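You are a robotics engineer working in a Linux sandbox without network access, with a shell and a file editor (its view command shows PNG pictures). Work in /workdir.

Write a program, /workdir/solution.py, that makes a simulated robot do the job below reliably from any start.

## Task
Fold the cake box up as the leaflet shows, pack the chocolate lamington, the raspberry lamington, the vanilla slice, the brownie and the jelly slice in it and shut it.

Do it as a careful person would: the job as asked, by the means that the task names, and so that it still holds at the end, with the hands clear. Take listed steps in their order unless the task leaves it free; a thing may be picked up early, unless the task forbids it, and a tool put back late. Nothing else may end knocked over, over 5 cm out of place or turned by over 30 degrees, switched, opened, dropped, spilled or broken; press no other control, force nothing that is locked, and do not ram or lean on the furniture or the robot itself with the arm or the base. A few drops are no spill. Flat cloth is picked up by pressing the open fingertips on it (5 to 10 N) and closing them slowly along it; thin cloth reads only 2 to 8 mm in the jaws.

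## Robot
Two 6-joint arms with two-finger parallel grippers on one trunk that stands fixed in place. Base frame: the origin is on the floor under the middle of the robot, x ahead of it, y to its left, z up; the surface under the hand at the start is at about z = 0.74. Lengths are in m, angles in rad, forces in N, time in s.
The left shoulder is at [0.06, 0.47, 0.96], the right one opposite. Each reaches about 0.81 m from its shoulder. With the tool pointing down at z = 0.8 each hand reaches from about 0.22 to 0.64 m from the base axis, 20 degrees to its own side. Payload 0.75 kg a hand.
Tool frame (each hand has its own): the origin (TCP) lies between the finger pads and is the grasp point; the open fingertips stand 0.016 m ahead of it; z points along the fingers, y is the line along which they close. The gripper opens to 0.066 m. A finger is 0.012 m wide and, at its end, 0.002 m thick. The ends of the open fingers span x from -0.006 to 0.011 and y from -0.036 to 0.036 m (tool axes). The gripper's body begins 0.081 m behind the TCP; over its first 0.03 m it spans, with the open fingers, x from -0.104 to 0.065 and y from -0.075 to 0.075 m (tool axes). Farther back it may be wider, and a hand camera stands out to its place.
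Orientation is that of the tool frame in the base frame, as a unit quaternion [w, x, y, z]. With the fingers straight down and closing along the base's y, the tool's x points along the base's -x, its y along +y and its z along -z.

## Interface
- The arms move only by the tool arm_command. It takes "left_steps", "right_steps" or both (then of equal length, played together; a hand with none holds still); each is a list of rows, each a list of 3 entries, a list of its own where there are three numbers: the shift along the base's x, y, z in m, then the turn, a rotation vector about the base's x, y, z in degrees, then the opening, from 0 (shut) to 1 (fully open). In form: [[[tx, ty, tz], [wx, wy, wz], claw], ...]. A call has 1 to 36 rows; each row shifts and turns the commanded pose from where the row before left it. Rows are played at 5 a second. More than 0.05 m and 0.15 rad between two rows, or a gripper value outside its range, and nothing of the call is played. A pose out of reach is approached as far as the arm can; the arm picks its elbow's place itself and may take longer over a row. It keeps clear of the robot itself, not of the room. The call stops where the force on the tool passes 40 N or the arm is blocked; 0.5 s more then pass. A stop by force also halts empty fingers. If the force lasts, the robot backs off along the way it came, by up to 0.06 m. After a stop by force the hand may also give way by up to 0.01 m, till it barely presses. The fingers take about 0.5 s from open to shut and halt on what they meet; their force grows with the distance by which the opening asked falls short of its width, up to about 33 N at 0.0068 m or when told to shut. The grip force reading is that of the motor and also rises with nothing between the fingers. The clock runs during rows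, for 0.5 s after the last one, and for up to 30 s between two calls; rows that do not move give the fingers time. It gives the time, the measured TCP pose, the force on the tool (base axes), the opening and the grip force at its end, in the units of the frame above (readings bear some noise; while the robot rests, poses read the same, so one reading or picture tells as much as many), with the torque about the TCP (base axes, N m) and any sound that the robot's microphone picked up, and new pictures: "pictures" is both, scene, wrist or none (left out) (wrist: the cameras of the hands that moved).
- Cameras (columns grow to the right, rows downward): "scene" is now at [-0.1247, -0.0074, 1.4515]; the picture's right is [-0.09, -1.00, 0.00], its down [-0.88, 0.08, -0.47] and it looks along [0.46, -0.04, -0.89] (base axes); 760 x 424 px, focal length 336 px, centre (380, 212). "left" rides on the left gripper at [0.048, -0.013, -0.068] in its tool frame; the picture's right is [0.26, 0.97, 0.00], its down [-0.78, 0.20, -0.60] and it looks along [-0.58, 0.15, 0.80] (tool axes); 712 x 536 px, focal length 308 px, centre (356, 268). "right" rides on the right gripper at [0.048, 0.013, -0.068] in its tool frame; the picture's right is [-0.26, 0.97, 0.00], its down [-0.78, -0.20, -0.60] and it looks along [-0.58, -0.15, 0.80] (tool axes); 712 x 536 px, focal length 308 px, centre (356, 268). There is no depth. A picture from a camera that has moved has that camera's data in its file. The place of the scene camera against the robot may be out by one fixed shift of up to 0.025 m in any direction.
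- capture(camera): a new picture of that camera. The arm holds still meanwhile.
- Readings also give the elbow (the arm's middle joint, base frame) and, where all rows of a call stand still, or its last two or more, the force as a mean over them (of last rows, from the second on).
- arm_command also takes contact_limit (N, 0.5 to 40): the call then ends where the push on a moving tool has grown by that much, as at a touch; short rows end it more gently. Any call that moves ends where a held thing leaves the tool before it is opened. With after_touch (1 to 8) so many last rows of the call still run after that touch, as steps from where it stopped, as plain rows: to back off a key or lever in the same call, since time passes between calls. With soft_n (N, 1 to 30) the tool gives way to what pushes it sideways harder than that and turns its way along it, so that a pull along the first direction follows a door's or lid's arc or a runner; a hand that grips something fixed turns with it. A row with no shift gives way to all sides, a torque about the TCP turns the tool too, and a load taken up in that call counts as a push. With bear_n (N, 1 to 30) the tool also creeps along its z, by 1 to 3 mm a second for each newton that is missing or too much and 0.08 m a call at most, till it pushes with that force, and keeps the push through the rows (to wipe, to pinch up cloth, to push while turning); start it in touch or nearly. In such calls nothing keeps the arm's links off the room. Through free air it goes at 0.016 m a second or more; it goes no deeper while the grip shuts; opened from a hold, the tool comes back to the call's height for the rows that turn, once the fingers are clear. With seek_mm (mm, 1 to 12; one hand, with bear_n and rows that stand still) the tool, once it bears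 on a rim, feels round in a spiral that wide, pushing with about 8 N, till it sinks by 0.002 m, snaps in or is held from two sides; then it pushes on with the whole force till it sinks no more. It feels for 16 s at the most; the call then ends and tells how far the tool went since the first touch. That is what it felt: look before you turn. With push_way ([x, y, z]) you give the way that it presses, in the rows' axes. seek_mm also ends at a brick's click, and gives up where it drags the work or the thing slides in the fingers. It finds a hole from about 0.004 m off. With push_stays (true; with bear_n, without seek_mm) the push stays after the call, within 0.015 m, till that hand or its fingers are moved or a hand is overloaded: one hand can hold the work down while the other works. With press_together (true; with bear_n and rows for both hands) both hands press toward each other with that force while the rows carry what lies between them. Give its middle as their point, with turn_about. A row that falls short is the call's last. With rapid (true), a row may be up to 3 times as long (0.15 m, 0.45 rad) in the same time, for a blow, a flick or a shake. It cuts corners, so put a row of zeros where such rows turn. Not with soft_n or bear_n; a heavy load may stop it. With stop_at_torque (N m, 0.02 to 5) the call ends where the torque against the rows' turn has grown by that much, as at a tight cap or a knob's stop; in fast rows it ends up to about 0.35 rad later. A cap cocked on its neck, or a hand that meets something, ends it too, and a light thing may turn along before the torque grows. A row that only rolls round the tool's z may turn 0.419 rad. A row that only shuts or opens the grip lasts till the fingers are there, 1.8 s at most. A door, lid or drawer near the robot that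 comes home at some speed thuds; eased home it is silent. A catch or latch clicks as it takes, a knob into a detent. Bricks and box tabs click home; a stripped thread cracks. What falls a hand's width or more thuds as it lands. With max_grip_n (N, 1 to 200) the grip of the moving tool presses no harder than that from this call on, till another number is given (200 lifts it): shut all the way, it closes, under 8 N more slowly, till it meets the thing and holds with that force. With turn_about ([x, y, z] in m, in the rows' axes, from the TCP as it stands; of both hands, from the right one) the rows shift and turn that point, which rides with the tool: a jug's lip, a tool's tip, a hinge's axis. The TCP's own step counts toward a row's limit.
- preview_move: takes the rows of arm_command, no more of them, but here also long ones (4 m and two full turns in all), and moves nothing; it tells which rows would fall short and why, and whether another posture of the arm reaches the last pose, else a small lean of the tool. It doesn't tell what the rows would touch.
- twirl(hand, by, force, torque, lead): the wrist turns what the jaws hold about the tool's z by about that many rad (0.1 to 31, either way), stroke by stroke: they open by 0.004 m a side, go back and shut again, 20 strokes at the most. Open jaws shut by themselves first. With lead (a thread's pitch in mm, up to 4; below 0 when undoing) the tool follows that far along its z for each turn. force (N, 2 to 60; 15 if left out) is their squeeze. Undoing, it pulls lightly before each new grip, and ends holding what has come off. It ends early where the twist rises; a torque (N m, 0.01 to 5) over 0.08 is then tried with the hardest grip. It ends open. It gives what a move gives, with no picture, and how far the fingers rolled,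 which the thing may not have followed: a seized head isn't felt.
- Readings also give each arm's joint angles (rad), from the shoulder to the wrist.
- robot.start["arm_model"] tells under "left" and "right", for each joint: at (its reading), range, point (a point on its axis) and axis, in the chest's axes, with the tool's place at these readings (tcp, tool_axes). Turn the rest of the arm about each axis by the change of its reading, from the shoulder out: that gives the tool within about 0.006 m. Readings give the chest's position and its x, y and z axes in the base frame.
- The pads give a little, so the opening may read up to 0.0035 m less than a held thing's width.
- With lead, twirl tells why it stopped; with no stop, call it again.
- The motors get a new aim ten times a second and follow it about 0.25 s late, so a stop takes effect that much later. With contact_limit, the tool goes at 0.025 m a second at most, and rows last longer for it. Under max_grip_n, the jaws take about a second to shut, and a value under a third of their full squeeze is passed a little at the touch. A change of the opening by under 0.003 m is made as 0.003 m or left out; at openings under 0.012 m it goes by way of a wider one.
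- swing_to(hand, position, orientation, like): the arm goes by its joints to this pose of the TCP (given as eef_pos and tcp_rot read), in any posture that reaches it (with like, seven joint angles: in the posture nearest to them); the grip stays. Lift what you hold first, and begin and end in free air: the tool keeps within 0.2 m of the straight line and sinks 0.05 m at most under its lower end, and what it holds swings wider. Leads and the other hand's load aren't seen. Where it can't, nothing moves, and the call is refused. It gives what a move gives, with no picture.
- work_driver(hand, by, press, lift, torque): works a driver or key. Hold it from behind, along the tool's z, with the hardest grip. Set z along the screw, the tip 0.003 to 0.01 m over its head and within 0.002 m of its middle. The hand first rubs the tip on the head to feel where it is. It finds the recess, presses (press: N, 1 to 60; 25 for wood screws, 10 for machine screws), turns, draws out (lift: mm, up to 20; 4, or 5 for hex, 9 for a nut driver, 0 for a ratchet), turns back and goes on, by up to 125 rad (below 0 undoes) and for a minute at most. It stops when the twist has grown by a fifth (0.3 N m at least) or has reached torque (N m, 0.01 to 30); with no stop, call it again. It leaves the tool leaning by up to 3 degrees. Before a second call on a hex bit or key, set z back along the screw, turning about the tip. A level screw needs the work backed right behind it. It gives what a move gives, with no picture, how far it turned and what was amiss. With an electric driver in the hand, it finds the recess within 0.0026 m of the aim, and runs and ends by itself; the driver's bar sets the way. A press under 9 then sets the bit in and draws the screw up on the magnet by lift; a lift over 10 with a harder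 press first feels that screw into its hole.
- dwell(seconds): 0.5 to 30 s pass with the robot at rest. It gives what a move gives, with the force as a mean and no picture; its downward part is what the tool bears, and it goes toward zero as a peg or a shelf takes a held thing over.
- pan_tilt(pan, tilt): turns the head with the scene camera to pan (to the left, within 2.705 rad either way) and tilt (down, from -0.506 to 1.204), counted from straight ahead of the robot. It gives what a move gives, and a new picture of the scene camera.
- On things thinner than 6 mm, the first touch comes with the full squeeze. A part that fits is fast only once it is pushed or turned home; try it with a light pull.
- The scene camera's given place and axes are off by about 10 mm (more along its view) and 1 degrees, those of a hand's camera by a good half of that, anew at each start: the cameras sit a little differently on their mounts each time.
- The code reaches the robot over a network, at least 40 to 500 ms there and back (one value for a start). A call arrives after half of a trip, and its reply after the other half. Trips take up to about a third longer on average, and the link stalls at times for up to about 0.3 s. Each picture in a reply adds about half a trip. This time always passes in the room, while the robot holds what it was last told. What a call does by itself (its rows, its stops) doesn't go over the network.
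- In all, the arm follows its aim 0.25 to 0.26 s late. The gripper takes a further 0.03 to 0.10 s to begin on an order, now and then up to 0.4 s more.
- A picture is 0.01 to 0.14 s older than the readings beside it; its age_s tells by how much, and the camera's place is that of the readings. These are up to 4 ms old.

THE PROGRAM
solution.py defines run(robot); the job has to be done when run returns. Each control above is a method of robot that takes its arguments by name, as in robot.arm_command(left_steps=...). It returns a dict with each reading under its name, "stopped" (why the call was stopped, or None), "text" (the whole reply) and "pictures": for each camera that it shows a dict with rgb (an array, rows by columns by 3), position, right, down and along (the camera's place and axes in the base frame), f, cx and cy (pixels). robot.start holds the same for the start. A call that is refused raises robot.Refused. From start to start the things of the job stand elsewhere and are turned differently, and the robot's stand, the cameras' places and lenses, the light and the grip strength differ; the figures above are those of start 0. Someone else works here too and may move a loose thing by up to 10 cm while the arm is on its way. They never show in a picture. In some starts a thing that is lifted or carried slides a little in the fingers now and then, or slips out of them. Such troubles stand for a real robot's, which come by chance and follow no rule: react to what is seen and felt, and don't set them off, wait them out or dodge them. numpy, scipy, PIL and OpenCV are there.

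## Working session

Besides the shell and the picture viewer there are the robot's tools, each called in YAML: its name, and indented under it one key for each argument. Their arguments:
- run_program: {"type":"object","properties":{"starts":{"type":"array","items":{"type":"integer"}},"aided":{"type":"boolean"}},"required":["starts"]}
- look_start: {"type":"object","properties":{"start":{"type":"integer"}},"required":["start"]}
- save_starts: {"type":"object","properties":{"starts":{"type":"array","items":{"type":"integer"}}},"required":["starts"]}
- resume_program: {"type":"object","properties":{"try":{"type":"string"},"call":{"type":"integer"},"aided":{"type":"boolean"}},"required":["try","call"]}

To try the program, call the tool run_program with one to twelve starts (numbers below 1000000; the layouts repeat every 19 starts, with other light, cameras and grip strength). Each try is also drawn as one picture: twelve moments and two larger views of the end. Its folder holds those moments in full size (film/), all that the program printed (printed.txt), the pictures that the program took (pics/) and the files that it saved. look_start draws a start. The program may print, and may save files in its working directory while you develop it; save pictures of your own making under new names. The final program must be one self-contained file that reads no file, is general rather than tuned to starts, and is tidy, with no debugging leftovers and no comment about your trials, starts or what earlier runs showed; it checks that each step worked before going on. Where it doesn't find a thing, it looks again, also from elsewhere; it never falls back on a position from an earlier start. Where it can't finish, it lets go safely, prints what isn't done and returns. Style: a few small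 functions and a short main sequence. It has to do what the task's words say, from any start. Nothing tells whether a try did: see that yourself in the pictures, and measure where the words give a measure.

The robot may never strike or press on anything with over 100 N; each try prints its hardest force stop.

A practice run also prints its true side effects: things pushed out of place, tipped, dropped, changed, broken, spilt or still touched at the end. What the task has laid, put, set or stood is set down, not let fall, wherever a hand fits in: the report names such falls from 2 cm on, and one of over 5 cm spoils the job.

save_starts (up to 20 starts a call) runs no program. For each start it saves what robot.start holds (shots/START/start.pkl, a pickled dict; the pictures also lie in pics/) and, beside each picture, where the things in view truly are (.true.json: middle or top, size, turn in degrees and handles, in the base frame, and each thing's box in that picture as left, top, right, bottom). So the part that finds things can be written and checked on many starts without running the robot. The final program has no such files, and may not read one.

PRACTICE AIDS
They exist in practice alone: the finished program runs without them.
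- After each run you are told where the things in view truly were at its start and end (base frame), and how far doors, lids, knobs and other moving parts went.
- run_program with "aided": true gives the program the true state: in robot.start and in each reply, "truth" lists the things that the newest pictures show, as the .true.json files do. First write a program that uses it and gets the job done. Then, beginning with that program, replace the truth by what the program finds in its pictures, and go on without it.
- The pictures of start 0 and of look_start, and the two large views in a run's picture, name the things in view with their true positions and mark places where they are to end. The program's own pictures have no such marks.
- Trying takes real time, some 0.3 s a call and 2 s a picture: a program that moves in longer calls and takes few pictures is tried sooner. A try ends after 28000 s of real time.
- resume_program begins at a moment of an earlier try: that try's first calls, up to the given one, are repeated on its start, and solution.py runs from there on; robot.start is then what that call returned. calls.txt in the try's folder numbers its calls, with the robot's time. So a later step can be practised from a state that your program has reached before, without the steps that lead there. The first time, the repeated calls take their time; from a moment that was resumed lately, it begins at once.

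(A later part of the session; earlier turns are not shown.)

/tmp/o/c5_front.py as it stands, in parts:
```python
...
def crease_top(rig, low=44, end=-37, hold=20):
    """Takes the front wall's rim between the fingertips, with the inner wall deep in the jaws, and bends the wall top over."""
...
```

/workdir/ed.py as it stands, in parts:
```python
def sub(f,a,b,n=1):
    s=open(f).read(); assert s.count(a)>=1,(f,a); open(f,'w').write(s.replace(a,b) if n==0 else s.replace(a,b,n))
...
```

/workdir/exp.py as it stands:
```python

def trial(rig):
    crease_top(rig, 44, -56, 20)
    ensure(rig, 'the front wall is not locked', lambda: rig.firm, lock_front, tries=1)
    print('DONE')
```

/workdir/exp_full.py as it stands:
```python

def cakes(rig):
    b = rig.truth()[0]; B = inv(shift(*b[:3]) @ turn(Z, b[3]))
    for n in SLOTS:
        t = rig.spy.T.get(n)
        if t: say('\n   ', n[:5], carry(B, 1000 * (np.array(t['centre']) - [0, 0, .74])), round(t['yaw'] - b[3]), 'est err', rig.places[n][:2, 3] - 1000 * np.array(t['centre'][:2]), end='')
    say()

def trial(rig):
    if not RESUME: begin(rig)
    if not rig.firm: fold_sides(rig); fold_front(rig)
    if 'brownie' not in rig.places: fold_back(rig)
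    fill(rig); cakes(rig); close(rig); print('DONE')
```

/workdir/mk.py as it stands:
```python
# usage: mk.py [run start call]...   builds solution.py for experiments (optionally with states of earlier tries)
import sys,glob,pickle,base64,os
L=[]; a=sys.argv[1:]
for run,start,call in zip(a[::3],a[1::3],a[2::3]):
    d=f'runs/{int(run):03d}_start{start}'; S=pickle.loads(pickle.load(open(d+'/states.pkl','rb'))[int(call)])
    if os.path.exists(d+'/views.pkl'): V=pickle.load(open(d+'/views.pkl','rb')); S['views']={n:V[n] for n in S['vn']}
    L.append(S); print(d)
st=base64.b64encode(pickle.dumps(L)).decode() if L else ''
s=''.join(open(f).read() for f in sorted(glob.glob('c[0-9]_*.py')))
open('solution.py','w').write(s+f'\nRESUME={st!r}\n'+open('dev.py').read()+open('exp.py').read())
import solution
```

View /tmp/e.png

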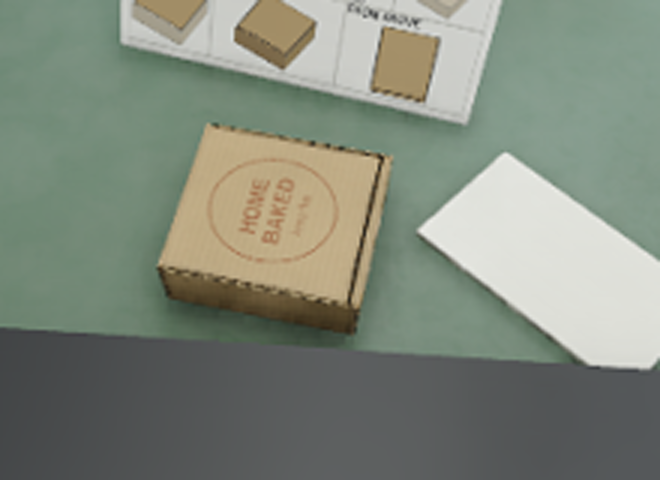

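resume_program:
  try: "080_start2029"
  call: 245
  aided: true

```text
start 2029: the program ran to its end; ended at 675 s after 73 calls; force stops 0; side effects: none; picture: runs/083_start2029/film.png
truly, at the start (base frame, m): cake box middle [0.375, 0.157, 0.741], turned 17.0 degrees; chocolate lamington middle [0.523, -0.331, 0.764], turned 12.0 degrees; cake box inside top [0.375, 0.159, 0.743], turned 17.0 degrees; raspberry lamington middle [0.599, -0.315, 0.764], turned 12.0 degrees; vanilla slice middle [0.506, -0.247, 0.763], turned 12.0 degrees; brownie middle [0.581, -0.231, 0.762], turned 12.0 degrees; jelly slice middle [0.51, -0.155, 0.763], turned 12.0 degrees; cake box front wall middle [0.412, 0.039, 0.741], turned to -0.0 degrees (shut 90.0, open 0.0); cake box left front ear middle [0.299, 0.005, 0.741], turned to -0.0 degrees (shut 90.0, open 0.0); cake box wall top middle [0.421, 0.011, 0.741], turned to -0.0 degrees (shut 90.0, open 0.0); cake box left side middle [0.262, 0.122, 0.741], turned to 0.0 degrees (shut 90.0, open 0.0); cake box inner wall middle [0.43, -0.017, 0.741], turned to -0.0 degrees (shut 90.0, open 0.0); cake board middle [0.543, -0.24, 0.745], turned 12.0 degrees; cake box right front ear middle [0.524, 0.075, 0.741], turned to -0.0 degrees (shut 90.0, open 0.0); cake box right side middle [0.488, 0.192, 0.741], turned to 0.0 degrees (shut 90.0, open 0.0); cake box back wall middle [0.338, 0.275, 0.741], turned to -0.0 degrees (shut 90.0, open 0.0)
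truly, at the end (base frame, m): cake box middle [0.385, 0.377, 0.742], turned 3.0 degrees; chocolate lamington middle [0.523, -0.331, 0.764], turned 12.0 degrees; cake box inside top [0.385, 0.378, 0.743], turned 3.0 degrees; raspberry lamington middle [0.599, -0.315, 0.764], turned 12.0 degrees; vanilla slice middle [0.506, -0.247, 0.763], turned 12.0 degrees; brownie middle [0.581, -0.231, 0.762], turned 12.0 degrees; jelly slice middle [0.51, -0.155, 0.763], turned 12.0 degrees; cake box wall top middle [0.391, 0.283, 0.794], turned to 91.5 degrees (shut 90.0, open 0.0); cake box front wall middle [0.391, 0.28, 0.768], turned to 89.5 degrees (shut 90.0, open 0.0); cake box inner wall middle [0.391, 0.287, 0.768], turned to 87.8 degrees (shut 90.0, open 0.0); cake box right side middle [0.477, 0.382, 0.768], turned to 89.4 degrees (shut 90.0, open 0.0); cake box left side middle [0.294, 0.371, 0.768], turned to 89.4 degrees (shut 90.0, open 0.0); cake box back wall middle [0.378, 0.5, 0.742], turned to -0.0 degrees (shut 90.0, open 0.0); cake box right back ear middle [0.47, 0.505, 0.768], turned to -1.0 degrees (shut 90.0, open 0.0); cake box left back ear middle [0.286, 0.493, 0.768], turned to -0.9 degrees (shut 90.0, open 0.0); cake box lid middle [0.371, 0.617, 0.741], turned to 0.0 degrees (shut 90.0, open 0.0)
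truly, parts that move: cake box front wall turns from 90 (shut) to 0 (open) degrees: -0 at the start, -0.1 to 91.3 on the way, 89.5 at the end; cake box left front ear turns from 90 (shut) to 0 (open) degrees: -0 at the start, -13 to 134.4 on the way, 89.6 at the end; cake box wall top turns from 90 (shut) to 0 (open) degrees: -0 at the start, -0 to 96.8 on the way, 91.5 at the end; cake box left side turns from 90 (shut) to 0 (open) degrees: 0 at the start, -0.1 to 140 on the way, 89.4 at the end; cake box inner wall turns from 90 (shut) to 0 (open) degrees: -0 at the start, -0 to 108.4 on the way, 87.8 at the end; cake box right front ear turns from 90 (shut) to 0 (open) degrees: -0 at the start, -10.6 to 132 on the way, 89.6 at the end; cake box right side turns from 90 (shut) to 0 (open) degrees: 0 at the start, -0.1 to 138.9 on the way, 89.4 at the end; cake box back wall turns from 90 (shut) to 0 (open) degrees: -0 at the start, -3.6 to 0.9 on the way, -0 at the end
20:43:51
DONE
RS=89 LS=89 RFE=90 LFE=90 FW=90 WT=92 IW=88 real 190 cpu 3 calls 318
```

```bash
cd /workdir; cat runs/083_start2029/log.txt | cut -c1-3500
```

```text
arrange [406.4 360.4] -> [406.4 360.4] 1 [0]
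 <247 s0.98 b-2,-1 y-0> <248 l0.99 b-3,0 y-1>top  [255](0,-130,42 w3 g22 F-1,3,1 b-3,1,0 y0 RS=79 LS=84 RFE=78 LFE=82 FW=48) [256](-1,-133,41 w4 g15 F5,-4,2 b-5,-1,0 y0 WT=16 IW=7) [257](-1,-132,43 w4 g14 F6,-2,2 b-4,-1,0 y0 FW=50 WT=47) [258](-1,-133,44 w4 g15 F5,-2,11 b-4,-2,0 y0 LS=82 WT=77 IW=14) [260](-3,-132,48 w3 g12 F-5,3,1 b-10,-4,1 y1 WT=49 IW=1)judge 1071:52,43,6 693:52,21,1 649:53,10,9 999:51,50,-0
 <264 s0.99 l0.99 b-3,1 y0 RS=78~79 LS=81~82 RFE=79~80 LFE=80~83 FW=50~52 WT=49~43 IW=1~6>
STEP lock_front () 264
arrange [400.6 354.9] -> [400.6 354.9] 3 [0]
 <266 s0.98 b-3,2 y-0 WT=49~43 IW=1~7> <267 l1.00 b-3,2 y-0 WT=49~44 IW=1~6>lock  [271](1,-169,107 w66 g0 F3,-1,-4 b-3,2,0 y-0 ) [272](3,-136,99 w65 g0 F6,-5,-0 b-3,3,0 y-0 FW=54 WT=66) [273](3,-117,94 w65 g0 F6,-4,-2 b-3,3,-1 y-0 LS=80 RFE=81 FW=61 WT=73 IW=3) [274](2,-100,90 w65 g0 F6,-4,-2 b-3,8,-1 y-0 RFE=84 LFE=85 FW=70 WT=75) [275](2,-83,82 w65 g0 F-6,2,2 b-4,15,0 y-0 RFE=95 LFE=92 FW=77 IW=4) [276](2,-67,71 w65 g0 F-5,1,2 b-4,21,-1 y-0 RFE=106 LFE=102 FW=84) [277](2,-49,65 w66 g0 F-5,2,2 b-4,36,-1 y-0 LS=82) [278](2,-38,50 w63 g1 F-0,3,10 b-4,36,-1 y-0 RS=87 LS=87 RFE=118 LFE=115 FW=91 IW=12) [279](-3,-33,50 w60 g0 F-1,-0,-2 b-8,41,-1 y-0 RFE=104 LFE=102 FW=89 WT=82 IW=7) [280](1,-41,44 w60 g1 F-2,1,6 b-6,39,0 y-0 RS=90 LS=90 RFE=90 LFE=89 FW=82 WT=93 IW=10) [281](-2,-37,49 w60 g0 F0,-2,-4 b-7,40,0 y-0 WT=90 IW=7) [282](1,-41,41 w60 g1 F1,1,6 b-4,35,-1 y-0 FW=83 WT=92 IW=14) [283](-1,-46,34 w54 g1 F3,1,8 b-6,29,-1 y-0 WT=86 IW=30) [284](-3,-53,29 w44 g1 F1,1,6 b-8,25,-1 y-0 FW=85 WT=80 IW=49) [285](-4,-60,23 w34 g1 F2,-0,4 b-9,23,-1 y-0 FW=88 WT=96)  [286] stopped in row 2 (left hand): the held thing left the tool; the commanded pose is now the measured one
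 [287](-2,-66,18 w21 g19 F-7,3,16 b-10,20,-1 y1 IW=64) [288](0,-70,17 w22 g22 F-1,6,21 b-8,17,-1 y1 ) [291](-0,-70,17 w21 g21 F2,-1,1 b-8,17,0 y1 WT=91 IW=71) [293](-0,-70,17 w20 g21 F2,-1,1 b-9,17,0 y1 WT=87 IW=77) [295](-1,-70,18 w19 g20 F-0,-1,2 b-9,18,0 y1 WT=84 IW=81) [297](-0,-70,18 w18 g22 F2,-2,1 b-9,18,-1 y1 WT=80 IW=87) [299](-1,-71,18 w15 g21 F2,-2,3 b-9,19,-1 y1 RS=88 LS=88 WT=74 IW=97) [301](-1,-69,18 w8 g23 F-2,1,-0 b-9,23,0 y1 WT=72 IW=108)  [302] heard: click, click
rock  [302](-0,-74,16 w12 g22 F-1,6,23 b-10,20,-1 y1 FW=90 WT=80 IW=100)press  [315](-1,-69,56 w66 g0 F2,0,27 b-10,20,0 y1 WT=91 IW=88)judge 1013:
 <318 s0.97 l0.99 b-2,1 y-0 WT=92~79 IW=88~101 LID=0~-4>
```

```bash
cd /workdir && cp exp_full.py exp.py && PYTHONPATH=/workdir python3 -c "
from ed import *
sub('c5_front.py','def crease_top(rig, low=44, end=-37, hold=20):','def crease_top(rig, low=44, end=-56, hold=20):')
sub('c5_front.py','for angle in (37, 20, 0, 52)])','for angle in (46, 26, 0, 60)])')
" && python3 fin.py /tmp/final.py && python3 mk.py && mkdir -p old/ctx18 && cp c[0-9]_*.py old/ctx18/
```

```text
unused: []
long lines: 0 lines: 2003
```

run_program:
  starts: [3002,3009,3010,3013,3015,3018,3019,3006,3017,3005,3014,3011]
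  aided: true

```text
start 3002: the program ran to its end; ended at 1309 s after 696 calls; force stops 2, the hardest at 45 N; side effects: none; picture: runs/084_start3002/film.png
truly, at the start (base frame, m): cake box middle [0.381, 0.274, 0.741], turned 20.0 degrees; chocolate lamington middle [0.316, -0.028, 0.764], turned -70.0 degrees; cake box inside top [0.38, 0.276, 0.743], turned 20.0 degrees; raspberry lamington middle [0.343, -0.1, 0.764], turned -70.0 degrees; vanilla slice middle [0.396, 0.002, 0.763], turned -70.0 degrees; brownie middle [0.423, -0.07, 0.762], turned -70.0 degrees; jelly slice middle [0.488, 0.012, 0.763], turned -70.0 degrees; cake box right side middle [0.492, 0.315, 0.741], turned to 0.0 degrees (shut 90.0, open 0.0); cake box back wall middle [0.339, 0.39, 0.741], turned to -0.0 degrees (shut 90.0, open 0.0); cake box right back ear middle [0.45, 0.43, 0.741], turned to 0.0 degrees (shut 90.0, open 0.0); cake box left side middle [0.27, 0.233, 0.741], turned to 0.0 degrees (shut 90.0, open 0.0); cake box front wall middle [0.423, 0.158, 0.741], turned to -0.0 degrees (shut 90.0, open 0.0); cake box left back ear middle [0.228, 0.349, 0.741], turned to 0.0 degrees (shut 90.0, open 0.0); cake box right front ear middle [0.534, 0.199, 0.741], turned to -0.0 degrees (shut 90.0, open 0.0); cake box wall top middle [0.434, 0.13, 0.741], turned to -0.0 degrees (shut 90.0, open 0.0); cake box left front ear middle [0.312, 0.118, 0.741], turned to -0.0 degrees (shut 90.0, open 0.0)
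truly, at the end (base frame, m): cake box middle [0.362, 0.234, 0.741], turned 0.0 degrees; chocolate lamington middle [0.33, 0.192, 0.757], turned -178.0 degrees; cake box inside top [0.362, 0.236, 0.743], turned 0.0 degrees; raspberry lamington middle [0.394, 0.198, 0.757], turned 180.0 degrees; vanilla slice middle [0.359, 0.262, 0.756], turned -179.0 degrees; jelly slice middle [0.31, 0.263, 0.756], turned -180.0 degrees; cake box back wall middle [0.361, 0.331, 0.768], turned to 89.7 degrees (shut 90.0, open 0.0); cake box left back ear middle [0.298, 0.327, 0.768], turned to 89.6 degrees (shut 90.0, open 0.0); cake box lid middle [0.362, 0.239, 0.791], turned to 92.4 degrees (shut 90.0, open 0.0); cake box left lid wing middle [0.278, 0.236, 0.77], turned to 100.4 degrees (shut 90.0, open 0.0)
truly, parts that move: cake box right side turns from 90 (shut) to 0 (open) degrees: 0 at the start, 0 to 139.6 on the way, 89.5 at the end; cake box back wall turns from 90 (shut) to 0 (open) degrees: -0 at the start, -2.8 to 90.5 on the way, 89.7 at the end; cake box right back ear turns from 90 (shut) to 0 (open) degrees: 0 at the start, -10.3 to 138.4 on the way, 89.5 at the end; cake box left side turns from 90 (shut) to 0 (open) degrees: 0 at the start, -0.1 to 141.1 on the way, 89.5 at the end; cake box front wall turns from 90 (shut) to 0 (open) degrees: -0 at the start, -0 to 90.6 on the way, 89.5 at the end; cake box left back ear turns from 90 (shut) to 0 (open) degrees: 0 at the start, -13.3 to 140 on the way, 89.6 at the end; cake box right front ear turns from 90 (shut) to 0 (open) degrees: -0 at the start, -12.1 to 133 on the way, 89.6 at the end; cake box wall top turns from 90 (shut) to 0 (open) degrees: -0 at the start, -0 to 96.7 on the way, 89.3 at the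 end
20:48:42
DONE
RS=90 LS=90 RFE=90 LFE=90 RBE=90 LBE=90 FW=90 WT=89 IW=90 BW=90 LID=92 FL=88 RW=100 LW=100 real 1943 cpu 51 calls 696

start 3009: the program ran to its end; ended at 1332 s after 782 calls; force stops 0; side effects: none; picture: runs/084_start3009/film.png
truly, at the start (base frame, m): cake box middle [0.422, 0.206, 0.741], turned 18.0 degrees; chocolate lamington middle [0.419, -0.337, 0.764], turned -10.0 degrees; cake box inside top [0.422, 0.208, 0.743], turned 18.0 degrees; raspberry lamington middle [0.495, -0.35, 0.764], turned -10.0 degrees; vanilla slice middle [0.434, -0.253, 0.763], turned -10.0 degrees; brownie middle [0.51, -0.267, 0.762], turned -10.0 degrees; jelly slice middle [0.472, -0.169, 0.763], turned -10.0 degrees; cake board middle [0.471, -0.26, 0.745], turned -10.0 degrees; cake box left front ear middle [0.347, 0.054, 0.741], turned to -0.0 degrees (shut 90.0, open 0.0); cake box front wall middle [0.459, 0.089, 0.741], turned to -0.0 degrees (shut 90.0, open 0.0); cake box wall top middle [0.469, 0.06, 0.741], turned to -0.0 degrees (shut 90.0, open 0.0); cake box left side middle [0.31, 0.17, 0.741], turned to 0.0 degrees (shut 90.0, open 0.0); cake box inner wall middle [0.477, 0.032, 0.741], turned to -0.0 degrees (shut 90.0, open 0.0); cake box right front ear middle [0.572, 0.125, 0.741], turned to -0.0 degrees (shut 90.0, open 0.0); cake box left back ear middle [0.273, 0.287, 0.741], turned to 0.0 degrees (shut 90.0, open 0.0); cake box right side middle [0.535, 0.242, 0.741], turned to 0.0 degrees (shut 90.0, open 0.0)
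truly, at the end (base frame, m): cake box middle [0.345, 0.058, 0.741], turned -9.0 degrees; cake box inside top [0.345, 0.059, 0.743], turned -9.0 degrees; cake board middle [0.471, -0.26, 0.745], turned -10.0 degrees
truly, parts that move: cake box left front ear turns from 90 (shut) to 0 (open) degrees: -0 at the start, -10.6 to 136 on the way, 89.6 at the end; cake box front wall turns from 90 (shut) to 0 (open) degrees: -0 at the start, -0.4 to 91.2 on the way, 89.5 at the end; cake box wall top turns from 90 (shut) to 0 (open) degrees: -0 at the start, -0 to 97.1 on the way, 90.8 at the end; cake box left side turns from 90 (shut) to 0 (open) degrees: 0 at the start, -0.1 to 138.9 on the way, 89.4 at the end; cake box inner wall turns from 90 (shut) to 0 (open) degrees: -0 at the start, -0 to 108.5 on the way, 88.4 at the end; cake box right front ear turns from 90 (shut) to 0 (open) degrees: -0 at the start, -11.6 to 131.8 on the way, 78.8 at the end; cake box left back ear turns from 90 (shut) to 0 (open) degrees: 0 at the start, -8.8 to 140 on the way, 89.5 at the end; cake box right side turns from 90 (shut) to 0 (open) degrees: 0 at the start, -0.1 to 140.7 on the way, 89.4 at the end
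20:48:57
DONE
RS=89 LS=89 RFE=79 LFE=90 RBE=90 LBE=90 FW=90 WT=91 IW=88 BW=88 LID=93 FL=87 RW=100 LW=100 real 2097 cpu 41 calls 782

start 3010: the program ran to its end; ended at 710 s after 413 calls; force stops 1, the hardest at 47 N; side effects: none; picture: runs/084_start3010/film.png
truly, at the start (base frame, m): cake box middle [0.381, 0.265, 0.741], turned -4.0 degrees; chocolate lamington middle [0.304, -0.041, 0.764], turned -103.0 degrees; cake box inside top [0.381, 0.266, 0.743], turned -4.0 degrees; raspberry lamington middle [0.286, -0.116, 0.764], turned -103.0 degrees; vanilla slice middle [0.387, -0.06, 0.763], turned -103.0 degrees; brownie middle [0.369, -0.135, 0.762], turned -103.0 degrees; jelly slice middle [0.469, -0.104, 0.763], turned -103.0 degrees; cake board middle [0.378, -0.097, 0.745], turned -103.0 degrees; cake box front wall middle [0.371, 0.142, 0.741], turned to -0.0 degrees (shut 90.0, open 0.0); cake box wall top middle [0.369, 0.112, 0.741], turned to -0.0 degrees (shut 90.0, open 0.0); cake box inner wall middle [0.367, 0.082, 0.741], turned to -0.0 degrees (shut 90.0, open 0.0); cake box left front ear middle [0.253, 0.151, 0.741], turned to -0.0 degrees (shut 90.0, open 0.0); cake box left side middle [0.263, 0.274, 0.741], turned to 0.0 degrees (shut 90.0, open 0.0); cake box right front ear middle [0.489, 0.133, 0.741], turned to -0.0 degrees (shut 90.0, open 0.0); cake box right side middle [0.498, 0.255, 0.741], turned to 0.0 degrees (shut 90.0, open 0.0); cake box back wall middle [0.39, 0.387, 0.741], turned to -0.0 degrees (shut 90.0, open 0.0)
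truly, at the end (base frame, m): cake box middle [0.381, 0.528, 0.742], turned 0.0 degrees; chocolate lamington middle [0.304, -0.041, 0.764], turned -103.0 degrees; cake box inside top [0.381, 0.529, 0.743], turned 0.0 degrees; raspberry lamington middle [0.286, -0.116, 0.764], turned -103.0 degrees; vanilla slice middle [0.387, -0.06, 0.763], turned -103.0 degrees; brownie middle [0.369, -0.135, 0.762], turned -103.0 degrees; jelly slice middle [0.469, -0.104, 0.763], turned -103.0 degrees; cake box inner wall middle [0.38, 0.368, 0.786], turned to 1.5 degrees (shut 90.0, open 0.0); cake box wall top middle [0.38, 0.378, 0.758], turned to 54.7 degrees (shut 90.0, open 0.0); cake box front wall middle [0.38, 0.405, 0.748], turned to 14.4 degrees (shut 90.0, open 0.0); cake box left front ear middle [0.311, 0.429, 0.774], turned to 79.2 degrees (shut 90.0, open 0.0); cake box right front ear middle [0.445, 0.428, 0.77], turned to 78.5 degrees (shut 90.0, open 0.0); cake box right side middle [0.475, 0.527, 0.768], turned to 85.2 degrees (shut 90.0, open 0.0); cake box left side middle [0.284, 0.528, 0.768], turned to 77.8 degrees (shut 90.0, open 0.0); leaflet middle [0.725, 0.316, 0.873], turned -108.0 degrees; cake box back wall middle [0.382, 0.651, 0.741], turned to -0.0 degrees (shut 90.0, open 0.0)
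truly, parts that move: cake box front wall turns from 90 (shut) to 0 (open) degrees: -0 at the start, -0.2 to 91.1 on the way, 14.4 at the end; cake box wall top turns from 90 (shut) to 0 (open) degrees: -0 at the start, -0 to 94 on the way, 54.7 at the end; cake box inner wall turns from 90 (shut) to 0 (open) degrees: -0 at the start, -0.1 to 11.3 on the way, 1.5 at the end; cake box left front ear turns from 90 (shut) to 0 (open) degrees: -0 at the start, -5.2 to 134 on the way, 79.2 at the end; cake box left side turns from 90 (shut) to 0 (open) degrees: 0 at the start, 0 to 137.1 on the way, 77.8 at the end; cake box right front ear turns from 90 (shut) to 0 (open) degrees: -0 at the start, -15.4 to 132.8 on the way, 78.5 at the end; cake box right side turns from 90 (shut) to 0 (open) degrees: 0 at the start, -0.1 to 142.6 on the way, 85.2 at the end; cake box back wall turns from 90 (shut) to 0 (open) degrees: -0 at the start, -3.1 to 1.1 on the way, -0 at the end
20:48:43
FAILED the front wall is not locked
RS=85 LS=78 RFE=78 LFE=79 FW=14 WT=55 real 1015 cpu 21 calls 413

start 3013: the program ran to its end; ended at 1552 s after 736 calls; force stops 1, the hardest at 40 N; side effects: none; picture: runs/084_start3013/film.png
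truly, at the start (base frame, m): cake box middle [0.4, 0.2, 0.741], turned -11.0 degrees; chocolate lamington middle [0.451, -0.136, 0.764], turned -54.0 degrees; cake box inside top [0.401, 0.202, 0.743], turned -11.0 degrees; raspberry lamington middle [0.496, -0.199, 0.764], turned -54.0 degrees; vanilla slice middle [0.519, -0.086, 0.763], turned -54.0 degrees; brownie middle [0.565, -0.149, 0.762], turned -54.0 degrees; jelly slice middle [0.606, -0.052, 0.763], turned -54.0 degrees; cake box left side middle [0.284, 0.222, 0.741], turned to 0.0 degrees (shut 90.0, open 0.0); cake board middle [0.542, -0.117, 0.745], turned -54.0 degrees; cake box front wall middle [0.377, 0.079, 0.741], turned to -0.0 degrees (shut 90.0, open 0.0); cake box left front ear middle [0.261, 0.102, 0.741], turned to -0.0 degrees (shut 90.0, open 0.0); cake box back wall middle [0.424, 0.321, 0.741], turned to -0.0 degrees (shut 90.0, open 0.0); cake box wall top middle [0.371, 0.05, 0.741], turned to -0.0 degrees (shut 90.0, open 0.0); cake box right side middle [0.516, 0.177, 0.741], turned to 0.0 degrees (shut 90.0, open 0.0); cake box left back ear middle [0.308, 0.343, 0.741], turned to 0.0 degrees (shut 90.0, open 0.0); cake box inner wall middle [0.366, 0.021, 0.741], turned to -0.0 degrees (shut 90.0, open 0.0)
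truly, at the end (base frame, m): cake box middle [0.341, 0.066, 0.741], turned -6.0 degrees; cake box inside top [0.341, 0.067, 0.743], turned -6.0 degrees
truly, parts that move: cake box left side turns from 90 (shut) to 0 (open) degrees: 0 at the start, 0 to 141 on the way, 89.4 at the end; cake box front wall turns from 90 (shut) to 0 (open) degrees: -0 at the start, -0.1 to 91 on the way, 89.5 at the end; cake box left front ear turns from 90 (shut) to 0 (open) degrees: -0 at the start, -15 to 133.3 on the way, 89.6 at the end; cake box back wall turns from 90 (shut) to 0 (open) degrees: -0 at the start, -2.9 to 90.5 on the way, 87.7 at the end; cake box wall top turns from 90 (shut) to 0 (open) degrees: -0 at the start, -0 to 98.8 on the way, 91.3 at the end; cake box right side turns from 90 (shut) to 0 (open) degrees: 0 at the start, -0.1 to 140.8 on the way, 89.4 at the end; cake box left back ear turns from 90 (shut) to 0 (open) degrees: 0 at the start, -13.1 to 143.1 on the way, 89.4 at the end; cake box inner wall turns from 90 (shut) to 0 (open) degrees: -0 at the start, -0 to 108.5 on the way, 87.9 at the end
20:49:00
DONE
RS=89 LS=89 RFE=79 LFE=90 RBE=90 LBE=89 FW=90 WT=91 IW=88 BW=88 LID=93 FL=86 RW=100 LW=101 real 2307 cpu 41 calls 736

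start 3015: the program ran to its end; ended at 1410 s after 757 calls; force stops 0; side effects: none; picture: runs/084_start3015/film.png
truly, at the start (base frame, m): cake box middle [0.43, 0.323, 0.741], turned -15.0 degrees; chocolate lamington middle [0.491, -0.108, 0.764], turned 53.0 degrees; cake box inside top [0.43, 0.325, 0.743], turned -15.0 degrees; raspberry lamington middle [0.538, -0.046, 0.764], turned 53.0 degrees; vanilla slice middle [0.424, -0.056, 0.763], turned 53.0 degrees; brownie middle [0.47, 0.005, 0.762], turned 53.0 degrees; jelly slice middle [0.366, 0.017, 0.763], turned 53.0 degrees; cake box front wall middle [0.398, 0.204, 0.741], turned to -0.0 degrees (shut 90.0, open 0.0); cake box wall top middle [0.39, 0.175, 0.741], turned to -0.0 degrees (shut 90.0, open 0.0); cake box inner wall middle [0.382, 0.147, 0.741], turned to -0.0 degrees (shut 90.0, open 0.0); cake box left front ear middle [0.284, 0.236, 0.741], turned to -0.0 degrees (shut 90.0, open 0.0); cake box left side middle [0.315, 0.354, 0.741], turned to 0.0 degrees (shut 90.0, open 0.0); cake box right front ear middle [0.512, 0.175, 0.741], turned to -0.0 degrees (shut 90.0, open 0.0); cake box right side middle [0.544, 0.293, 0.741], turned to 0.0 degrees (shut 90.0, open 0.0); cake board middle [0.447, -0.026, 0.745], turned 53.0 degrees; cake box back wall middle [0.461, 0.443, 0.741], turned to -0.0 degrees (shut 90.0, open 0.0)
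truly, at the end (base frame, m): cake box middle [0.396, 0.242, 0.741], turned -7.0 degrees; chocolate lamington middle [0.358, 0.206, 0.757], turned 173.0 degrees; cake box inside top [0.397, 0.243, 0.743], turned -7.0 degrees; raspberry lamington middle [0.425, 0.193, 0.757], turned -7.0 degrees; vanilla slice middle [0.4, 0.274, 0.756], turned 172.0 degrees; brownie middle [0.445, 0.266, 0.755], turned 172.0 degrees; jelly slice middle [0.35, 0.276, 0.756], turned 173.0 degrees; cake box back wall middle [0.409, 0.339, 0.768], turned to 87.8 degrees (shut 90.0, open 0.0); cake box right back ear middle [0.47, 0.326, 0.768], turned to 89.5 degrees (shut 90.0, open 0.0); cake box lid middle [0.397, 0.249, 0.791], turned to 94.3 degrees (shut 90.0, open 0.0); cake box left side middle [0.306, 0.254, 0.768], turned to 90.8 degrees (shut 90.0, open 0.0)
truly, parts that move: cake box front wall turns from 90 (shut) to 0 (open) degrees: -0 at the start, -0.1 to 91.1 on the way, 89.5 at the end; cake box wall top turns from 90 (shut) to 0 (open) degrees: -0 at the start, -0 to 96.3 on the way, 91.4 at the end; cake box inner wall turns from 90 (shut) to 0 (open) degrees: -0 at the start, -0 to 108.2 on the way, 87.8 at the end; cake box left front ear turns from 90 (shut) to 0 (open) degrees: -0 at the start, -12.8 to 136 on the way, 89.6 at the end; cake box left side turns from 90 (shut) to 0 (open) degrees: 0 at the start, -0.3 to 139.9 on the way, 90.8 at the end; cake box right front ear turns from 90 (shut) to 0 (open) degrees: -0 at the start, -8.9 to 132.1 on the way, 89.6 at the end; cake box right side turns from 90 (shut) to 0 (open) degrees: 0 at the start, -0.1 to 138.3 on the way, 89.6 at the end; cake box back wall turns from 90 (shut) to 0 (open) degrees: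 -0 at the start, -3.2 to 90.5 on the way, 87.8 at the end
20:49:00
DONE
RS=90 LS=91 RFE=90 LFE=90 RBE=90 LBE=90 FW=90 WT=91 IW=88 BW=88 LID=94 FL=86 RW=100 LW=101 real 2061 cpu 54 calls 757

start 3018: the program ran to its end; ended at 1347 s after 729 calls; force stops 0; side effects: none; picture: runs/084_start3018/film.png
truly, at the start (base frame, m): cake box middle [0.343, 0.17, 0.741], turned 9.0 degrees; chocolate lamington middle [0.384, -0.314, 0.764], turned -17.0 degrees; cake box inside top [0.343, 0.171, 0.743], turned 9.0 degrees; raspberry lamington middle [0.458, -0.336, 0.764], turned -17.0 degrees; vanilla slice middle [0.408, -0.232, 0.763], turned -17.0 degrees; brownie middle [0.482, -0.255, 0.762], turned -17.0 degrees; jelly slice middle [0.456, -0.153, 0.763], turned -17.0 degrees; cake box front wall middle [0.363, 0.048, 0.741], turned to -0.0 degrees (shut 90.0, open 0.0); cake box wall top middle [0.368, 0.018, 0.741], turned to -0.0 degrees (shut 90.0, open 0.0); cake box inner wall middle [0.372, -0.011, 0.741], turned to -0.0 degrees (shut 90.0, open 0.0); cake box left front ear middle [0.246, 0.03, 0.741], turned to -0.0 degrees (shut 90.0, open 0.0); cake box right front ear middle [0.479, 0.068, 0.741], turned to -0.0 degrees (shut 90.0, open 0.0); cake box left side middle [0.227, 0.151, 0.741], turned to 0.0 degrees (shut 90.0, open 0.0); cake box right side middle [0.46, 0.189, 0.741], turned to 0.0 degrees (shut 90.0, open 0.0); cake box back wall middle [0.324, 0.291, 0.741], turned to -0.0 degrees (shut 90.0, open 0.0); cake board middle [0.445, -0.243, 0.745], turned -17.0 degrees
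truly, at the end (base frame, m): cake box middle [0.365, 0.066, 0.741], turned -7.0 degrees; cake box inside top [0.365, 0.068, 0.743], turned -7.0 degrees; cake board middle [0.445, -0.243, 0.745], turned -17.0 degrees; potted basil middle [0.757, 0.661, 0.88], turned -111.0 degrees
truly, parts that move: cake box front wall turns from 90 (shut) to 0 (open) degrees: -0 at the start, -0.3 to 91.1 on the way, 89.5 at the end; cake box wall top turns from 90 (shut) to 0 (open) degrees: -0 at the start, -0 to 96.6 on the way, 89.8 at the end; cake box inner wall turns from 90 (shut) to 0 (open) degrees: -0 at the start, -0 to 108.3 on the way, 89.4 at the end; cake box left front ear turns from 90 (shut) to 0 (open) degrees: -0 at the start, -19.2 to 130.2 on the way, 89.6 at the end; cake box right front ear turns from 90 (shut) to 0 (open) degrees: -0 at the start, -11.6 to 133 on the way, 79.6 at the end; cake box left side turns from 90 (shut) to 0 (open) degrees: 0 at the start, -0.1 to 144.1 on the way, 89.6 at the end; cake box right side turns from 90 (shut) to 0 (open) degrees: 0 at the start, 0 to 139.4 on the way, 89.6 at the end; cake box back wall turns from 90 (shut) to 0 (open) degrees: -0 at the start, -2.9 to 90.5 on the way, 87.9 at the end
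20:48:27
DONE
RS=90 LS=90 RFE=80 LFE=90 RBE=90 LBE=90 FW=90 WT=90 IW=89 BW=88 LID=94 FL=86 RW=100 LW=99 real 2103 cpu 40 calls 729

start 3019: the program ran to its end; ended at 1458 s after 789 calls; force stops 3, the hardest at 43 N; side effects: none; picture: runs/084_start3019/film.png
truly, at the start (base frame, m): cake box middle [0.415, 0.272, 0.741], turned -11.0 degrees; chocolate lamington middle [0.443, -0.066, 0.764], turned -164.0 degrees; cake box inside top [0.415, 0.274, 0.743], turned -11.0 degrees; raspberry lamington middle [0.369, -0.087, 0.764], turned -164.0 degrees; vanilla slice middle [0.466, -0.147, 0.763], turned -164.0 degrees; brownie middle [0.392, -0.169, 0.762], turned -164.0 degrees; jelly slice middle [0.469, -0.24, 0.763], turned -164.0 degrees; cake box left front ear middle [0.275, 0.175, 0.741], turned to -0.0 degrees (shut 90.0, open 0.0); cake board middle [0.43, -0.158, 0.745], turned -164.0 degrees; cake box front wall middle [0.39, 0.151, 0.741], turned to -0.0 degrees (shut 90.0, open 0.0); cake box wall top middle [0.385, 0.122, 0.741], turned to -0.0 degrees (shut 90.0, open 0.0); cake box inner wall middle [0.379, 0.093, 0.741], turned to -0.0 degrees (shut 90.0, open 0.0); cake box left side middle [0.299, 0.296, 0.741], turned to 0.0 degrees (shut 90.0, open 0.0); cake box right front ear middle [0.506, 0.129, 0.741], turned to -0.0 degrees (shut 90.0, open 0.0); cake box right side middle [0.531, 0.249, 0.741], turned to 0.0 degrees (shut 90.0, open 0.0); cake box left back ear middle [0.323, 0.416, 0.741], turned to 0.0 degrees (shut 90.0, open 0.0)
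truly, at the end (base frame, m): cake box middle [0.346, 0.124, 0.741], turned 7.0 degrees; chocolate lamington middle [0.312, 0.09, 0.757], turned 3.0 degrees; cake box inside top [0.346, 0.125, 0.743], turned 7.0 degrees; raspberry lamington middle [0.382, 0.089, 0.757], turned 7.0 degrees; vanilla slice middle [0.346, 0.157, 0.756], turned 12.0 degrees; brownie middle [0.389, 0.159, 0.755], turned 6.0 degrees; cake board middle [0.43, -0.158, 0.745], turned -164.0 degrees
truly, parts that move: cake box left front ear turns from 90 (shut) to 0 (open) degrees: -0 at the start, -2.2 to 133.1 on the way, 89.6 at the end; cake box front wall turns from 90 (shut) to 0 (open) degrees: -0 at the start, -2.1 to 91.5 on the way, 89.5 at the end; cake box wall top turns from 90 (shut) to 0 (open) degrees: -0 at the start, -0 to 96.7 on the way, 90.8 at the end; cake box inner wall turns from 90 (shut) to 0 (open) degrees: -0 at the start, -0 to 108.1 on the way, 88.4 at the end; cake box left side turns from 90 (shut) to 0 (open) degrees: 0 at the start, -0.1 to 135.7 on the way, 89.4 at the end; cake box right front ear turns from 90 (shut) to 0 (open) degrees: -0 at the start, -16.7 to 132.9 on the way, 89.6 at the end; cake box right side turns from 90 (shut) to 0 (open) degrees: 0 at the start, -0.1 to 141.6 on the way, 89.4 at the end; cake box left back ear turns from 90 (shut) to 0 (open) degrees: 0 at the start, -2.5 to 140.3 on the way, 89.4 at the end
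20:48:28
DONE
RS=89 LS=89 RFE=90 LFE=90 RBE=89 LBE=89 FW=90 WT=91 IW=88 BW=88 LID=93 FL=87 RW=100 LW=101 real 2207 cpu 52 calls 789

start 3006: the program ran to its end; ended at 1832 s after 1066 calls; force stops 0; side effects: none; picture: runs/084_start3006/film.png
truly, at the start (base frame, m): cake box middle [0.328, 0.269, 0.741], turned 0.0 degrees; chocolate lamington middle [0.514, -0.019, 0.764], turned 176.0 degrees; cake box inside top [0.328, 0.271, 0.743], turned 0.0 degrees; raspberry lamington middle [0.437, -0.014, 0.764], turned 176.0 degrees; vanilla slice middle [0.508, -0.104, 0.763], turned 176.0 degrees; brownie middle [0.431, -0.099, 0.762], turned 176.0 degrees; jelly slice middle [0.478, -0.192, 0.763], turned 176.0 degrees; cake box front wall middle [0.328, 0.146, 0.741], turned to -0.0 degrees (shut 90.0, open 0.0); cake box wall top middle [0.328, 0.116, 0.741], turned to -0.0 degrees (shut 90.0, open 0.0); cake box inner wall middle [0.328, 0.086, 0.741], turned to -0.0 degrees (shut 90.0, open 0.0); cake board middle [0.47, -0.101, 0.745], turned 176.0 degrees; cake box left front ear middle [0.21, 0.146, 0.741], turned to -0.0 degrees (shut 90.0, open 0.0); cake box right front ear middle [0.446, 0.146, 0.741], turned to -0.0 degrees (shut 90.0, open 0.0); cake box left side middle [0.21, 0.269, 0.741], turned to 0.0 degrees (shut 90.0, open 0.0); cake box right side middle [0.446, 0.269, 0.741], turned to 0.0 degrees (shut 90.0, open 0.0); cake box back wall middle [0.328, 0.392, 0.741], turned to -0.0 degrees (shut 90.0, open 0.0)
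truly, at the end (base frame, m): cake box middle [0.369, 0.24, 0.741], turned 3.0 degrees; chocolate lamington middle [0.342, 0.198, 0.757], turned -176.0 degrees; cake box inside top [0.369, 0.241, 0.743], turned 3.0 degrees; raspberry lamington middle [0.402, 0.204, 0.757], turned 3.0 degrees; vanilla slice middle [0.372, 0.267, 0.756], turned -172.0 degrees; brownie middle [0.416, 0.27, 0.755], turned -176.0 degrees; jelly slice middle [0.32, 0.266, 0.756], turned -177.0 degrees; cake box back wall middle [0.364, 0.337, 0.768], turned to 87.8 degrees (shut 90.0, open 0.0); cake box right back ear middle [0.427, 0.336, 0.768], turned to 89.5 degrees (shut 90.0, open 0.0); cake box lid middle [0.368, 0.247, 0.792], turned to 93.8 degrees (shut 90.0, open 0.0); cake box left lid wing middle [0.285, 0.239, 0.771], turned to 100.0 degrees (shut 90.0, open 0.0)
truly, parts that move: cake box front wall turns from 90 (shut) to 0 (open) degrees: -0 at the start, -0 to 92.7 on the way, 89.5 at the end; cake box wall top turns from 90 (shut) to 0 (open) degrees: -0 at the start, -0 to 96.9 on the way, 89.3 at the end; cake box inner wall turns from 90 (shut) to 0 (open) degrees: -0 at the start, -0 to 108.5 on the way, 90 at the end; cake box left front ear turns from 90 (shut) to 0 (open) degrees: -0 at the start, -11.5 to 135.1 on the way, 89.6 at the end; cake box right front ear turns from 90 (shut) to 0 (open) degrees: -0 at the start, -13.9 to 133.4 on the way, 89.6 at the end; cake box left side turns from 90 (shut) to 0 (open) degrees: 0 at the start, 0 to 139.4 on the way, 89.5 at the end; cake box right side turns from 90 (shut) to 0 (open) degrees: 0 at the start, 0 to 140.4 on the way, 89.5 at the end; cake box back wall turns from 90 (shut) to 0 (open) degrees: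 -0 at the start, -2.8 to 90.5 on the way, 87.8 at the end
20:48:43
DONE
RS=90 LS=90 RFE=90 LFE=90 RBE=90 LBE=89 FW=90 WT=89 IW=90 BW=88 LID=94 FL=86 RW=102 LW=100 real 2586 cpu 75 calls 1066

start 3017: the program ran to its end; ended at 1410 s after 807 calls; force stops 0; side effects: none; picture: runs/084_start3017/film.png
truly, at the start (base frame, m): cake box middle [0.375, 0.157, 0.741], turned 17.0 degrees; chocolate lamington middle [0.523, -0.331, 0.764], turned 12.0 degrees; cake box inside top [0.375, 0.159, 0.743], turned 17.0 degrees; raspberry lamington middle [0.599, -0.315, 0.764], turned 12.0 degrees; vanilla slice middle [0.506, -0.247, 0.763], turned 12.0 degrees; brownie middle [0.581, -0.231, 0.762], turned 12.0 degrees; jelly slice middle [0.51, -0.155, 0.763], turned 12.0 degrees; cake box left front ear middle [0.299, 0.005, 0.741], turned to -0.0 degrees (shut 90.0, open 0.0); cake box front wall middle [0.412, 0.039, 0.741], turned to -0.0 degrees (shut 90.0, open 0.0); cake box wall top middle [0.421, 0.011, 0.741], turned to -0.0 degrees (shut 90.0, open 0.0); cake box inner wall middle [0.43, -0.017, 0.741], turned to -0.0 degrees (shut 90.0, open 0.0); cake box left side middle [0.262, 0.122, 0.741], turned to 0.0 degrees (shut 90.0, open 0.0); cake box right front ear middle [0.524, 0.075, 0.741], turned to -0.0 degrees (shut 90.0, open 0.0); cake board middle [0.543, -0.24, 0.745], turned 12.0 degrees; cake box right side middle [0.488, 0.192, 0.741], turned to 0.0 degrees (shut 90.0, open 0.0); cake box left back ear middle [0.226, 0.239, 0.741], turned to 0.0 degrees (shut 90.0, open 0.0)
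truly, at the end (base frame, m): cake box middle [0.353, 0.061, 0.741], turned -1.0 degrees; cake box inside top [0.353, 0.063, 0.743], turned -1.0 degrees; cake board middle [0.543, -0.24, 0.745], turned 12.0 degrees
truly, parts that move: cake box left front ear turns from 90 (shut) to 0 (open) degrees: -0 at the start, -17.2 to 134.2 on the way, 89.6 at the end; cake box front wall turns from 90 (shut) to 0 (open) degrees: -0 at the start, -0.3 to 91.1 on the way, 89.5 at the end; cake box wall top turns from 90 (shut) to 0 (open) degrees: -0 at the start, -0 to 98.3 on the way, 91.3 at the end; cake box inner wall turns from 90 (shut) to 0 (open) degrees: -0 at the start, -0 to 108.2 on the way, 88 at the end; cake box left side turns from 90 (shut) to 0 (open) degrees: 0 at the start, -0.1 to 141.9 on the way, 89.4 at the end; cake box right front ear turns from 90 (shut) to 0 (open) degrees: -0 at the start, -19.7 to 134.6 on the way, 89.6 at the end; cake box right side turns from 90 (shut) to 0 (open) degrees: 0 at the start, -0.1 to 142.9 on the way, 89.4 at the end; cake box left back ear turns from 90 (shut) to 0 (open) degrees: 0 at the start, -14.9 to 140 on the way, 89.5 at the end
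20:48:28
DONE
RS=89 LS=89 RFE=90 LFE=90 RBE=90 LBE=90 FW=90 WT=91 IW=88 BW=88 LID=93 FL=87 RW=100 LW=100 real 2195 cpu 43 calls 807

start 3005: the program ran to its end; ended at 1451 s after 753 calls; force stops 0; side effects: none; picture: runs/084_start3005/film.png
truly, at the start (base frame, m): cake box middle [0.312, 0.204, 0.741], turned 21.0 degrees; chocolate lamington middle [0.422, -0.195, 0.764], turned 139.0 degrees; cake box inside top [0.311, 0.205, 0.743], turned 21.0 degrees; raspberry lamington middle [0.363, -0.145, 0.764], turned 139.0 degrees; vanilla slice middle [0.367, -0.259, 0.763], turned 139.0 degrees; brownie middle [0.308, -0.209, 0.762], turned 139.0 degrees; jelly slice middle [0.291, -0.313, 0.763], turned 139.0 degrees; cake box left front ear middle [0.245, 0.047, 0.741], turned to -0.0 degrees (shut 90.0, open 0.0); cake box wall top middle [0.366, 0.061, 0.741], turned to -0.0 degrees (shut 90.0, open 0.0); cake box inner wall middle [0.377, 0.033, 0.741], turned to -0.0 degrees (shut 90.0, open 0.0); cake box front wall middle [0.356, 0.089, 0.741], turned to -0.0 degrees (shut 90.0, open 0.0); cake box left side middle [0.201, 0.162, 0.741], turned to 0.0 degrees (shut 90.0, open 0.0); cake board middle [0.338, -0.235, 0.745], turned 139.0 degrees; cake box right front ear middle [0.466, 0.131, 0.741], turned to -0.0 degrees (shut 90.0, open 0.0); cake box right side middle [0.422, 0.246, 0.741], turned to 0.0 degrees (shut 90.0, open 0.0); cake box left back ear middle [0.158, 0.276, 0.741], turned to 0.0 degrees (shut 90.0, open 0.0)
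truly, at the end (base frame, m): cake box middle [0.346, 0.057, 0.741], turned -8.0 degrees; raspberry lamington middle [0.372, 0.012, 0.757], turned 173.0 degrees; vanilla slice middle [0.352, 0.085, 0.756], turned 172.0 degrees; brownie middle [0.398, 0.077, 0.755], turned 172.0 degrees; cake board middle [0.338, -0.235, 0.745], turned 139.0 degrees; potted basil middle [0.757, 0.661, 0.88], turned -111.0 degrees
truly, parts that move: cake box left front ear turns from 90 (shut) to 0 (open) degrees: -0 at the start, -19 to 134.2 on the way, 89.6 at the end; cake box wall top turns from 90 (shut) to 0 (open) degrees: -0 at the start, -0 to 97 on the way, 89.7 at the end; cake box inner wall turns from 90 (shut) to 0 (open) degrees: -0 at the start, -0 to 109 on the way, 89.5 at the end; cake box front wall turns from 90 (shut) to 0 (open) degrees: -0 at the start, -0.7 to 91.5 on the way, 89.5 at the end; cake box left side turns from 90 (shut) to 0 (open) degrees: 0 at the start, 0 to 142.6 on the way, 91 at the end; cake box right front ear turns from 90 (shut) to 0 (open) degrees: -0 at the start, -19.5 to 131.3 on the way, 89.6 at the end; cake box right side turns from 90 (shut) to 0 (open) degrees: 0 at the start, -0.1 to 142.8 on the way, 89.5 at the end; cake box left back ear turns from 90 (shut) to 0 (open) degrees: 0 at the start, -17.9 to 151.1 on the way, 89.5 at the end
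20:48:59
DONE
RS=90 LS=91 RFE=90 LFE=90 RBE=90 LBE=90 FW=90 WT=90 IW=90 BW=88 LID=94 FL=86 RW=101 LW=100 real 2116 cpu 50 calls 753

start 3014: the program ran to its end; ended at 1652 s after 742 calls; force stops 1, the hardest at 40 N; side effects: none; picture: runs/084_start3014/film.png
truly, at the start (base frame, m): cake box middle [0.392, 0.241, 0.741], turned 5.0 degrees; chocolate lamington middle [0.326, -0.08, 0.764], turned -80.0 degrees; cake box inside top [0.391, 0.242, 0.743], turned 5.0 degrees; raspberry lamington middle [0.34, -0.156, 0.764], turned -80.0 degrees; vanilla slice middle [0.41, -0.065, 0.763], turned -80.0 degrees; brownie middle [0.424, -0.141, 0.762], turned -80.0 degrees; jelly slice middle [0.503, -0.071, 0.763], turned -80.0 degrees; cake board middle [0.417, -0.102, 0.745], turned -80.0 degrees; cake box left front ear middle [0.284, 0.109, 0.741], turned to -0.0 degrees (shut 90.0, open 0.0); cake box inner wall middle [0.406, 0.059, 0.741], turned to -0.0 degrees (shut 90.0, open 0.0); cake box front wall middle [0.402, 0.118, 0.741], turned to -0.0 degrees (shut 90.0, open 0.0); cake box left side middle [0.274, 0.231, 0.741], turned to 0.0 degrees (shut 90.0, open 0.0); cake box wall top middle [0.404, 0.088, 0.741], turned to -0.0 degrees (shut 90.0, open 0.0); cake box right front ear middle [0.519, 0.128, 0.741], turned to -0.0 degrees (shut 90.0, open 0.0); cake box left back ear middle [0.264, 0.353, 0.741], turned to 0.0 degrees (shut 90.0, open 0.0); cake box right side middle [0.509, 0.25, 0.741], turned to 0.0 degrees (shut 90.0, open 0.0)
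truly, at the end (base frame, m): cake box middle [0.34, 0.093, 0.741], turned 5.0 degrees; chocolate lamington middle [0.306, 0.048, 0.757], turned -176.0 degrees; cake box inside top [0.34, 0.094, 0.743], turned 5.0 degrees; raspberry lamington middle [0.373, 0.06, 0.757], turned -176.0 degrees; vanilla slice middle [0.344, 0.125, 0.756], turned 21.0 degrees; brownie middle [0.386, 0.123, 0.755], turned -173.0 degrees; jelly slice middle [0.289, 0.125, 0.756], turned 5.0 degrees; leaflet middle [0.641, 0.445, 0.873], turned -91.0 degrees
truly, parts that move: cake box left front ear turns from 90 (shut) to 0 (open) degrees: -0 at the start, -18.1 to 132.3 on the way, 89.6 at the end; cake box inner wall turns from 90 (shut) to 0 (open) degrees: -0 at the start, -0 to 108.3 on the way, 88.6 at the end; cake box front wall turns from 90 (shut) to 0 (open) degrees: -0 at the start, -0.3 to 92.9 on the way, 89.5 at the end; cake box left side turns from 90 (shut) to 0 (open) degrees: 0 at the start, -0.1 to 142.3 on the way, 89.3 at the end; cake box wall top turns from 90 (shut) to 0 (open) degrees: -0 at the start, -0 to 97.1 on the way, 90.6 at the end; cake box right front ear turns from 90 (shut) to 0 (open) degrees: -0 at the start, -15.1 to 131.3 on the way, 89.6 at the end; cake box left back ear turns from 90 (shut) to 0 (open) degrees: 0 at the start, -16.7 to 144.9 on the way, 89.4 at the end; cake box right side turns from 90 (shut) to 0 (open) degrees: 0 at the start, 0 to 141 on the way, 89.4 at the end
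20:48:27
DONE
RS=89 LS=89 RFE=90 LFE=90 RBE=89 LBE=89 FW=90 WT=91 IW=89 BW=88 LID=93 FL=87 RW=100 LW=101 real 2354 cpu 44 calls 742

start 3011: the program ran to its end; ended at 1331 s after 715 calls; force stops 1, the hardest at 44 N; side effects: none; picture: runs/084_start3011/film.png
truly, at the start (base frame, m): cake box middle [0.319, 0.227, 0.741], turned 11.0 degrees; chocolate lamington middle [0.472, -0.276, 0.764], turned 69.0 degrees; cake box inside top [0.318, 0.228, 0.743], turned 11.0 degrees; raspberry lamington middle [0.499, -0.204, 0.764], turned 69.0 degrees; vanilla slice middle [0.393, -0.246, 0.763], turned 69.0 degrees; brownie middle [0.42, -0.174, 0.762], turned 69.0 degrees; jelly slice middle [0.317, -0.193, 0.763], turned 69.0 degrees; cake board middle [0.406, -0.211, 0.745], turned 69.0 degrees; cake box left front ear middle [0.226, 0.085, 0.741], turned to -0.0 degrees (shut 90.0, open 0.0); cake box wall top middle [0.347, 0.076, 0.741], turned to -0.0 degrees (shut 90.0, open 0.0); cake box front wall middle [0.342, 0.106, 0.741], turned to -0.0 degrees (shut 90.0, open 0.0); cake box inner wall middle [0.353, 0.047, 0.741], turned to -0.0 degrees (shut 90.0, open 0.0); cake box left side middle [0.203, 0.205, 0.741], turned to 0.0 degrees (shut 90.0, open 0.0); cake box right front ear middle [0.457, 0.128, 0.741], turned to -0.0 degrees (shut 90.0, open 0.0); cake box right side middle [0.435, 0.249, 0.741], turned to 0.0 degrees (shut 90.0, open 0.0); cake box left back ear middle [0.18, 0.325, 0.741], turned to 0.0 degrees (shut 90.0, open 0.0)
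truly, at the end (base frame, m): cake box middle [0.335, 0.057, 0.741], turned 8.0 degrees; cake box inside top [0.335, 0.059, 0.743], turned 8.0 degrees; cake board middle [0.406, -0.211, 0.745], turned 69.0 degrees; potted basil middle [0.757, 0.711, 0.88], turned -111.0 degrees
truly, parts that move: cake box left front ear turns from 90 (shut) to 0 (open) degrees: -0 at the start, -19 to 134.5 on the way, 89.6 at the end; cake box wall top turns from 90 (shut) to 0 (open) degrees: -0 at the start, -0 to 100.5 on the way, 91.8 at the end; cake box front wall turns from 90 (shut) to 0 (open) degrees: -0 at the start, -0 to 91.2 on the way, 89.5 at the end; cake box inner wall turns from 90 (shut) to 0 (open) degrees: -0 at the start, -0 to 108.3 on the way, 87.5 at the end; cake box left side turns from 90 (shut) to 0 (open) degrees: 0 at the start, -0.1 to 142.6 on the way, 89.6 at the end; cake box right front ear turns from 90 (shut) to 0 (open) degrees: -0 at the start, -17.4 to 133.4 on the way, 89.6 at the end; cake box right side turns from 90 (shut) to 0 (open) degrees: 0 at the start, -0.1 to 142 on the way, 89.6 at the end; cake box left back ear turns from 90 (shut) to 0 (open) degrees: 0 at the start, -18.1 to 151.9 on the way, 89.5 at the end
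20:48:43
DONE
RS=90 LS=90 RFE=90 LFE=90 RBE=90 LBE=90 FW=90 WT=92 IW=88 BW=88 LID=94 FL=86 RW=101 LW=100 real 2027 cpu 40 calls 715
```

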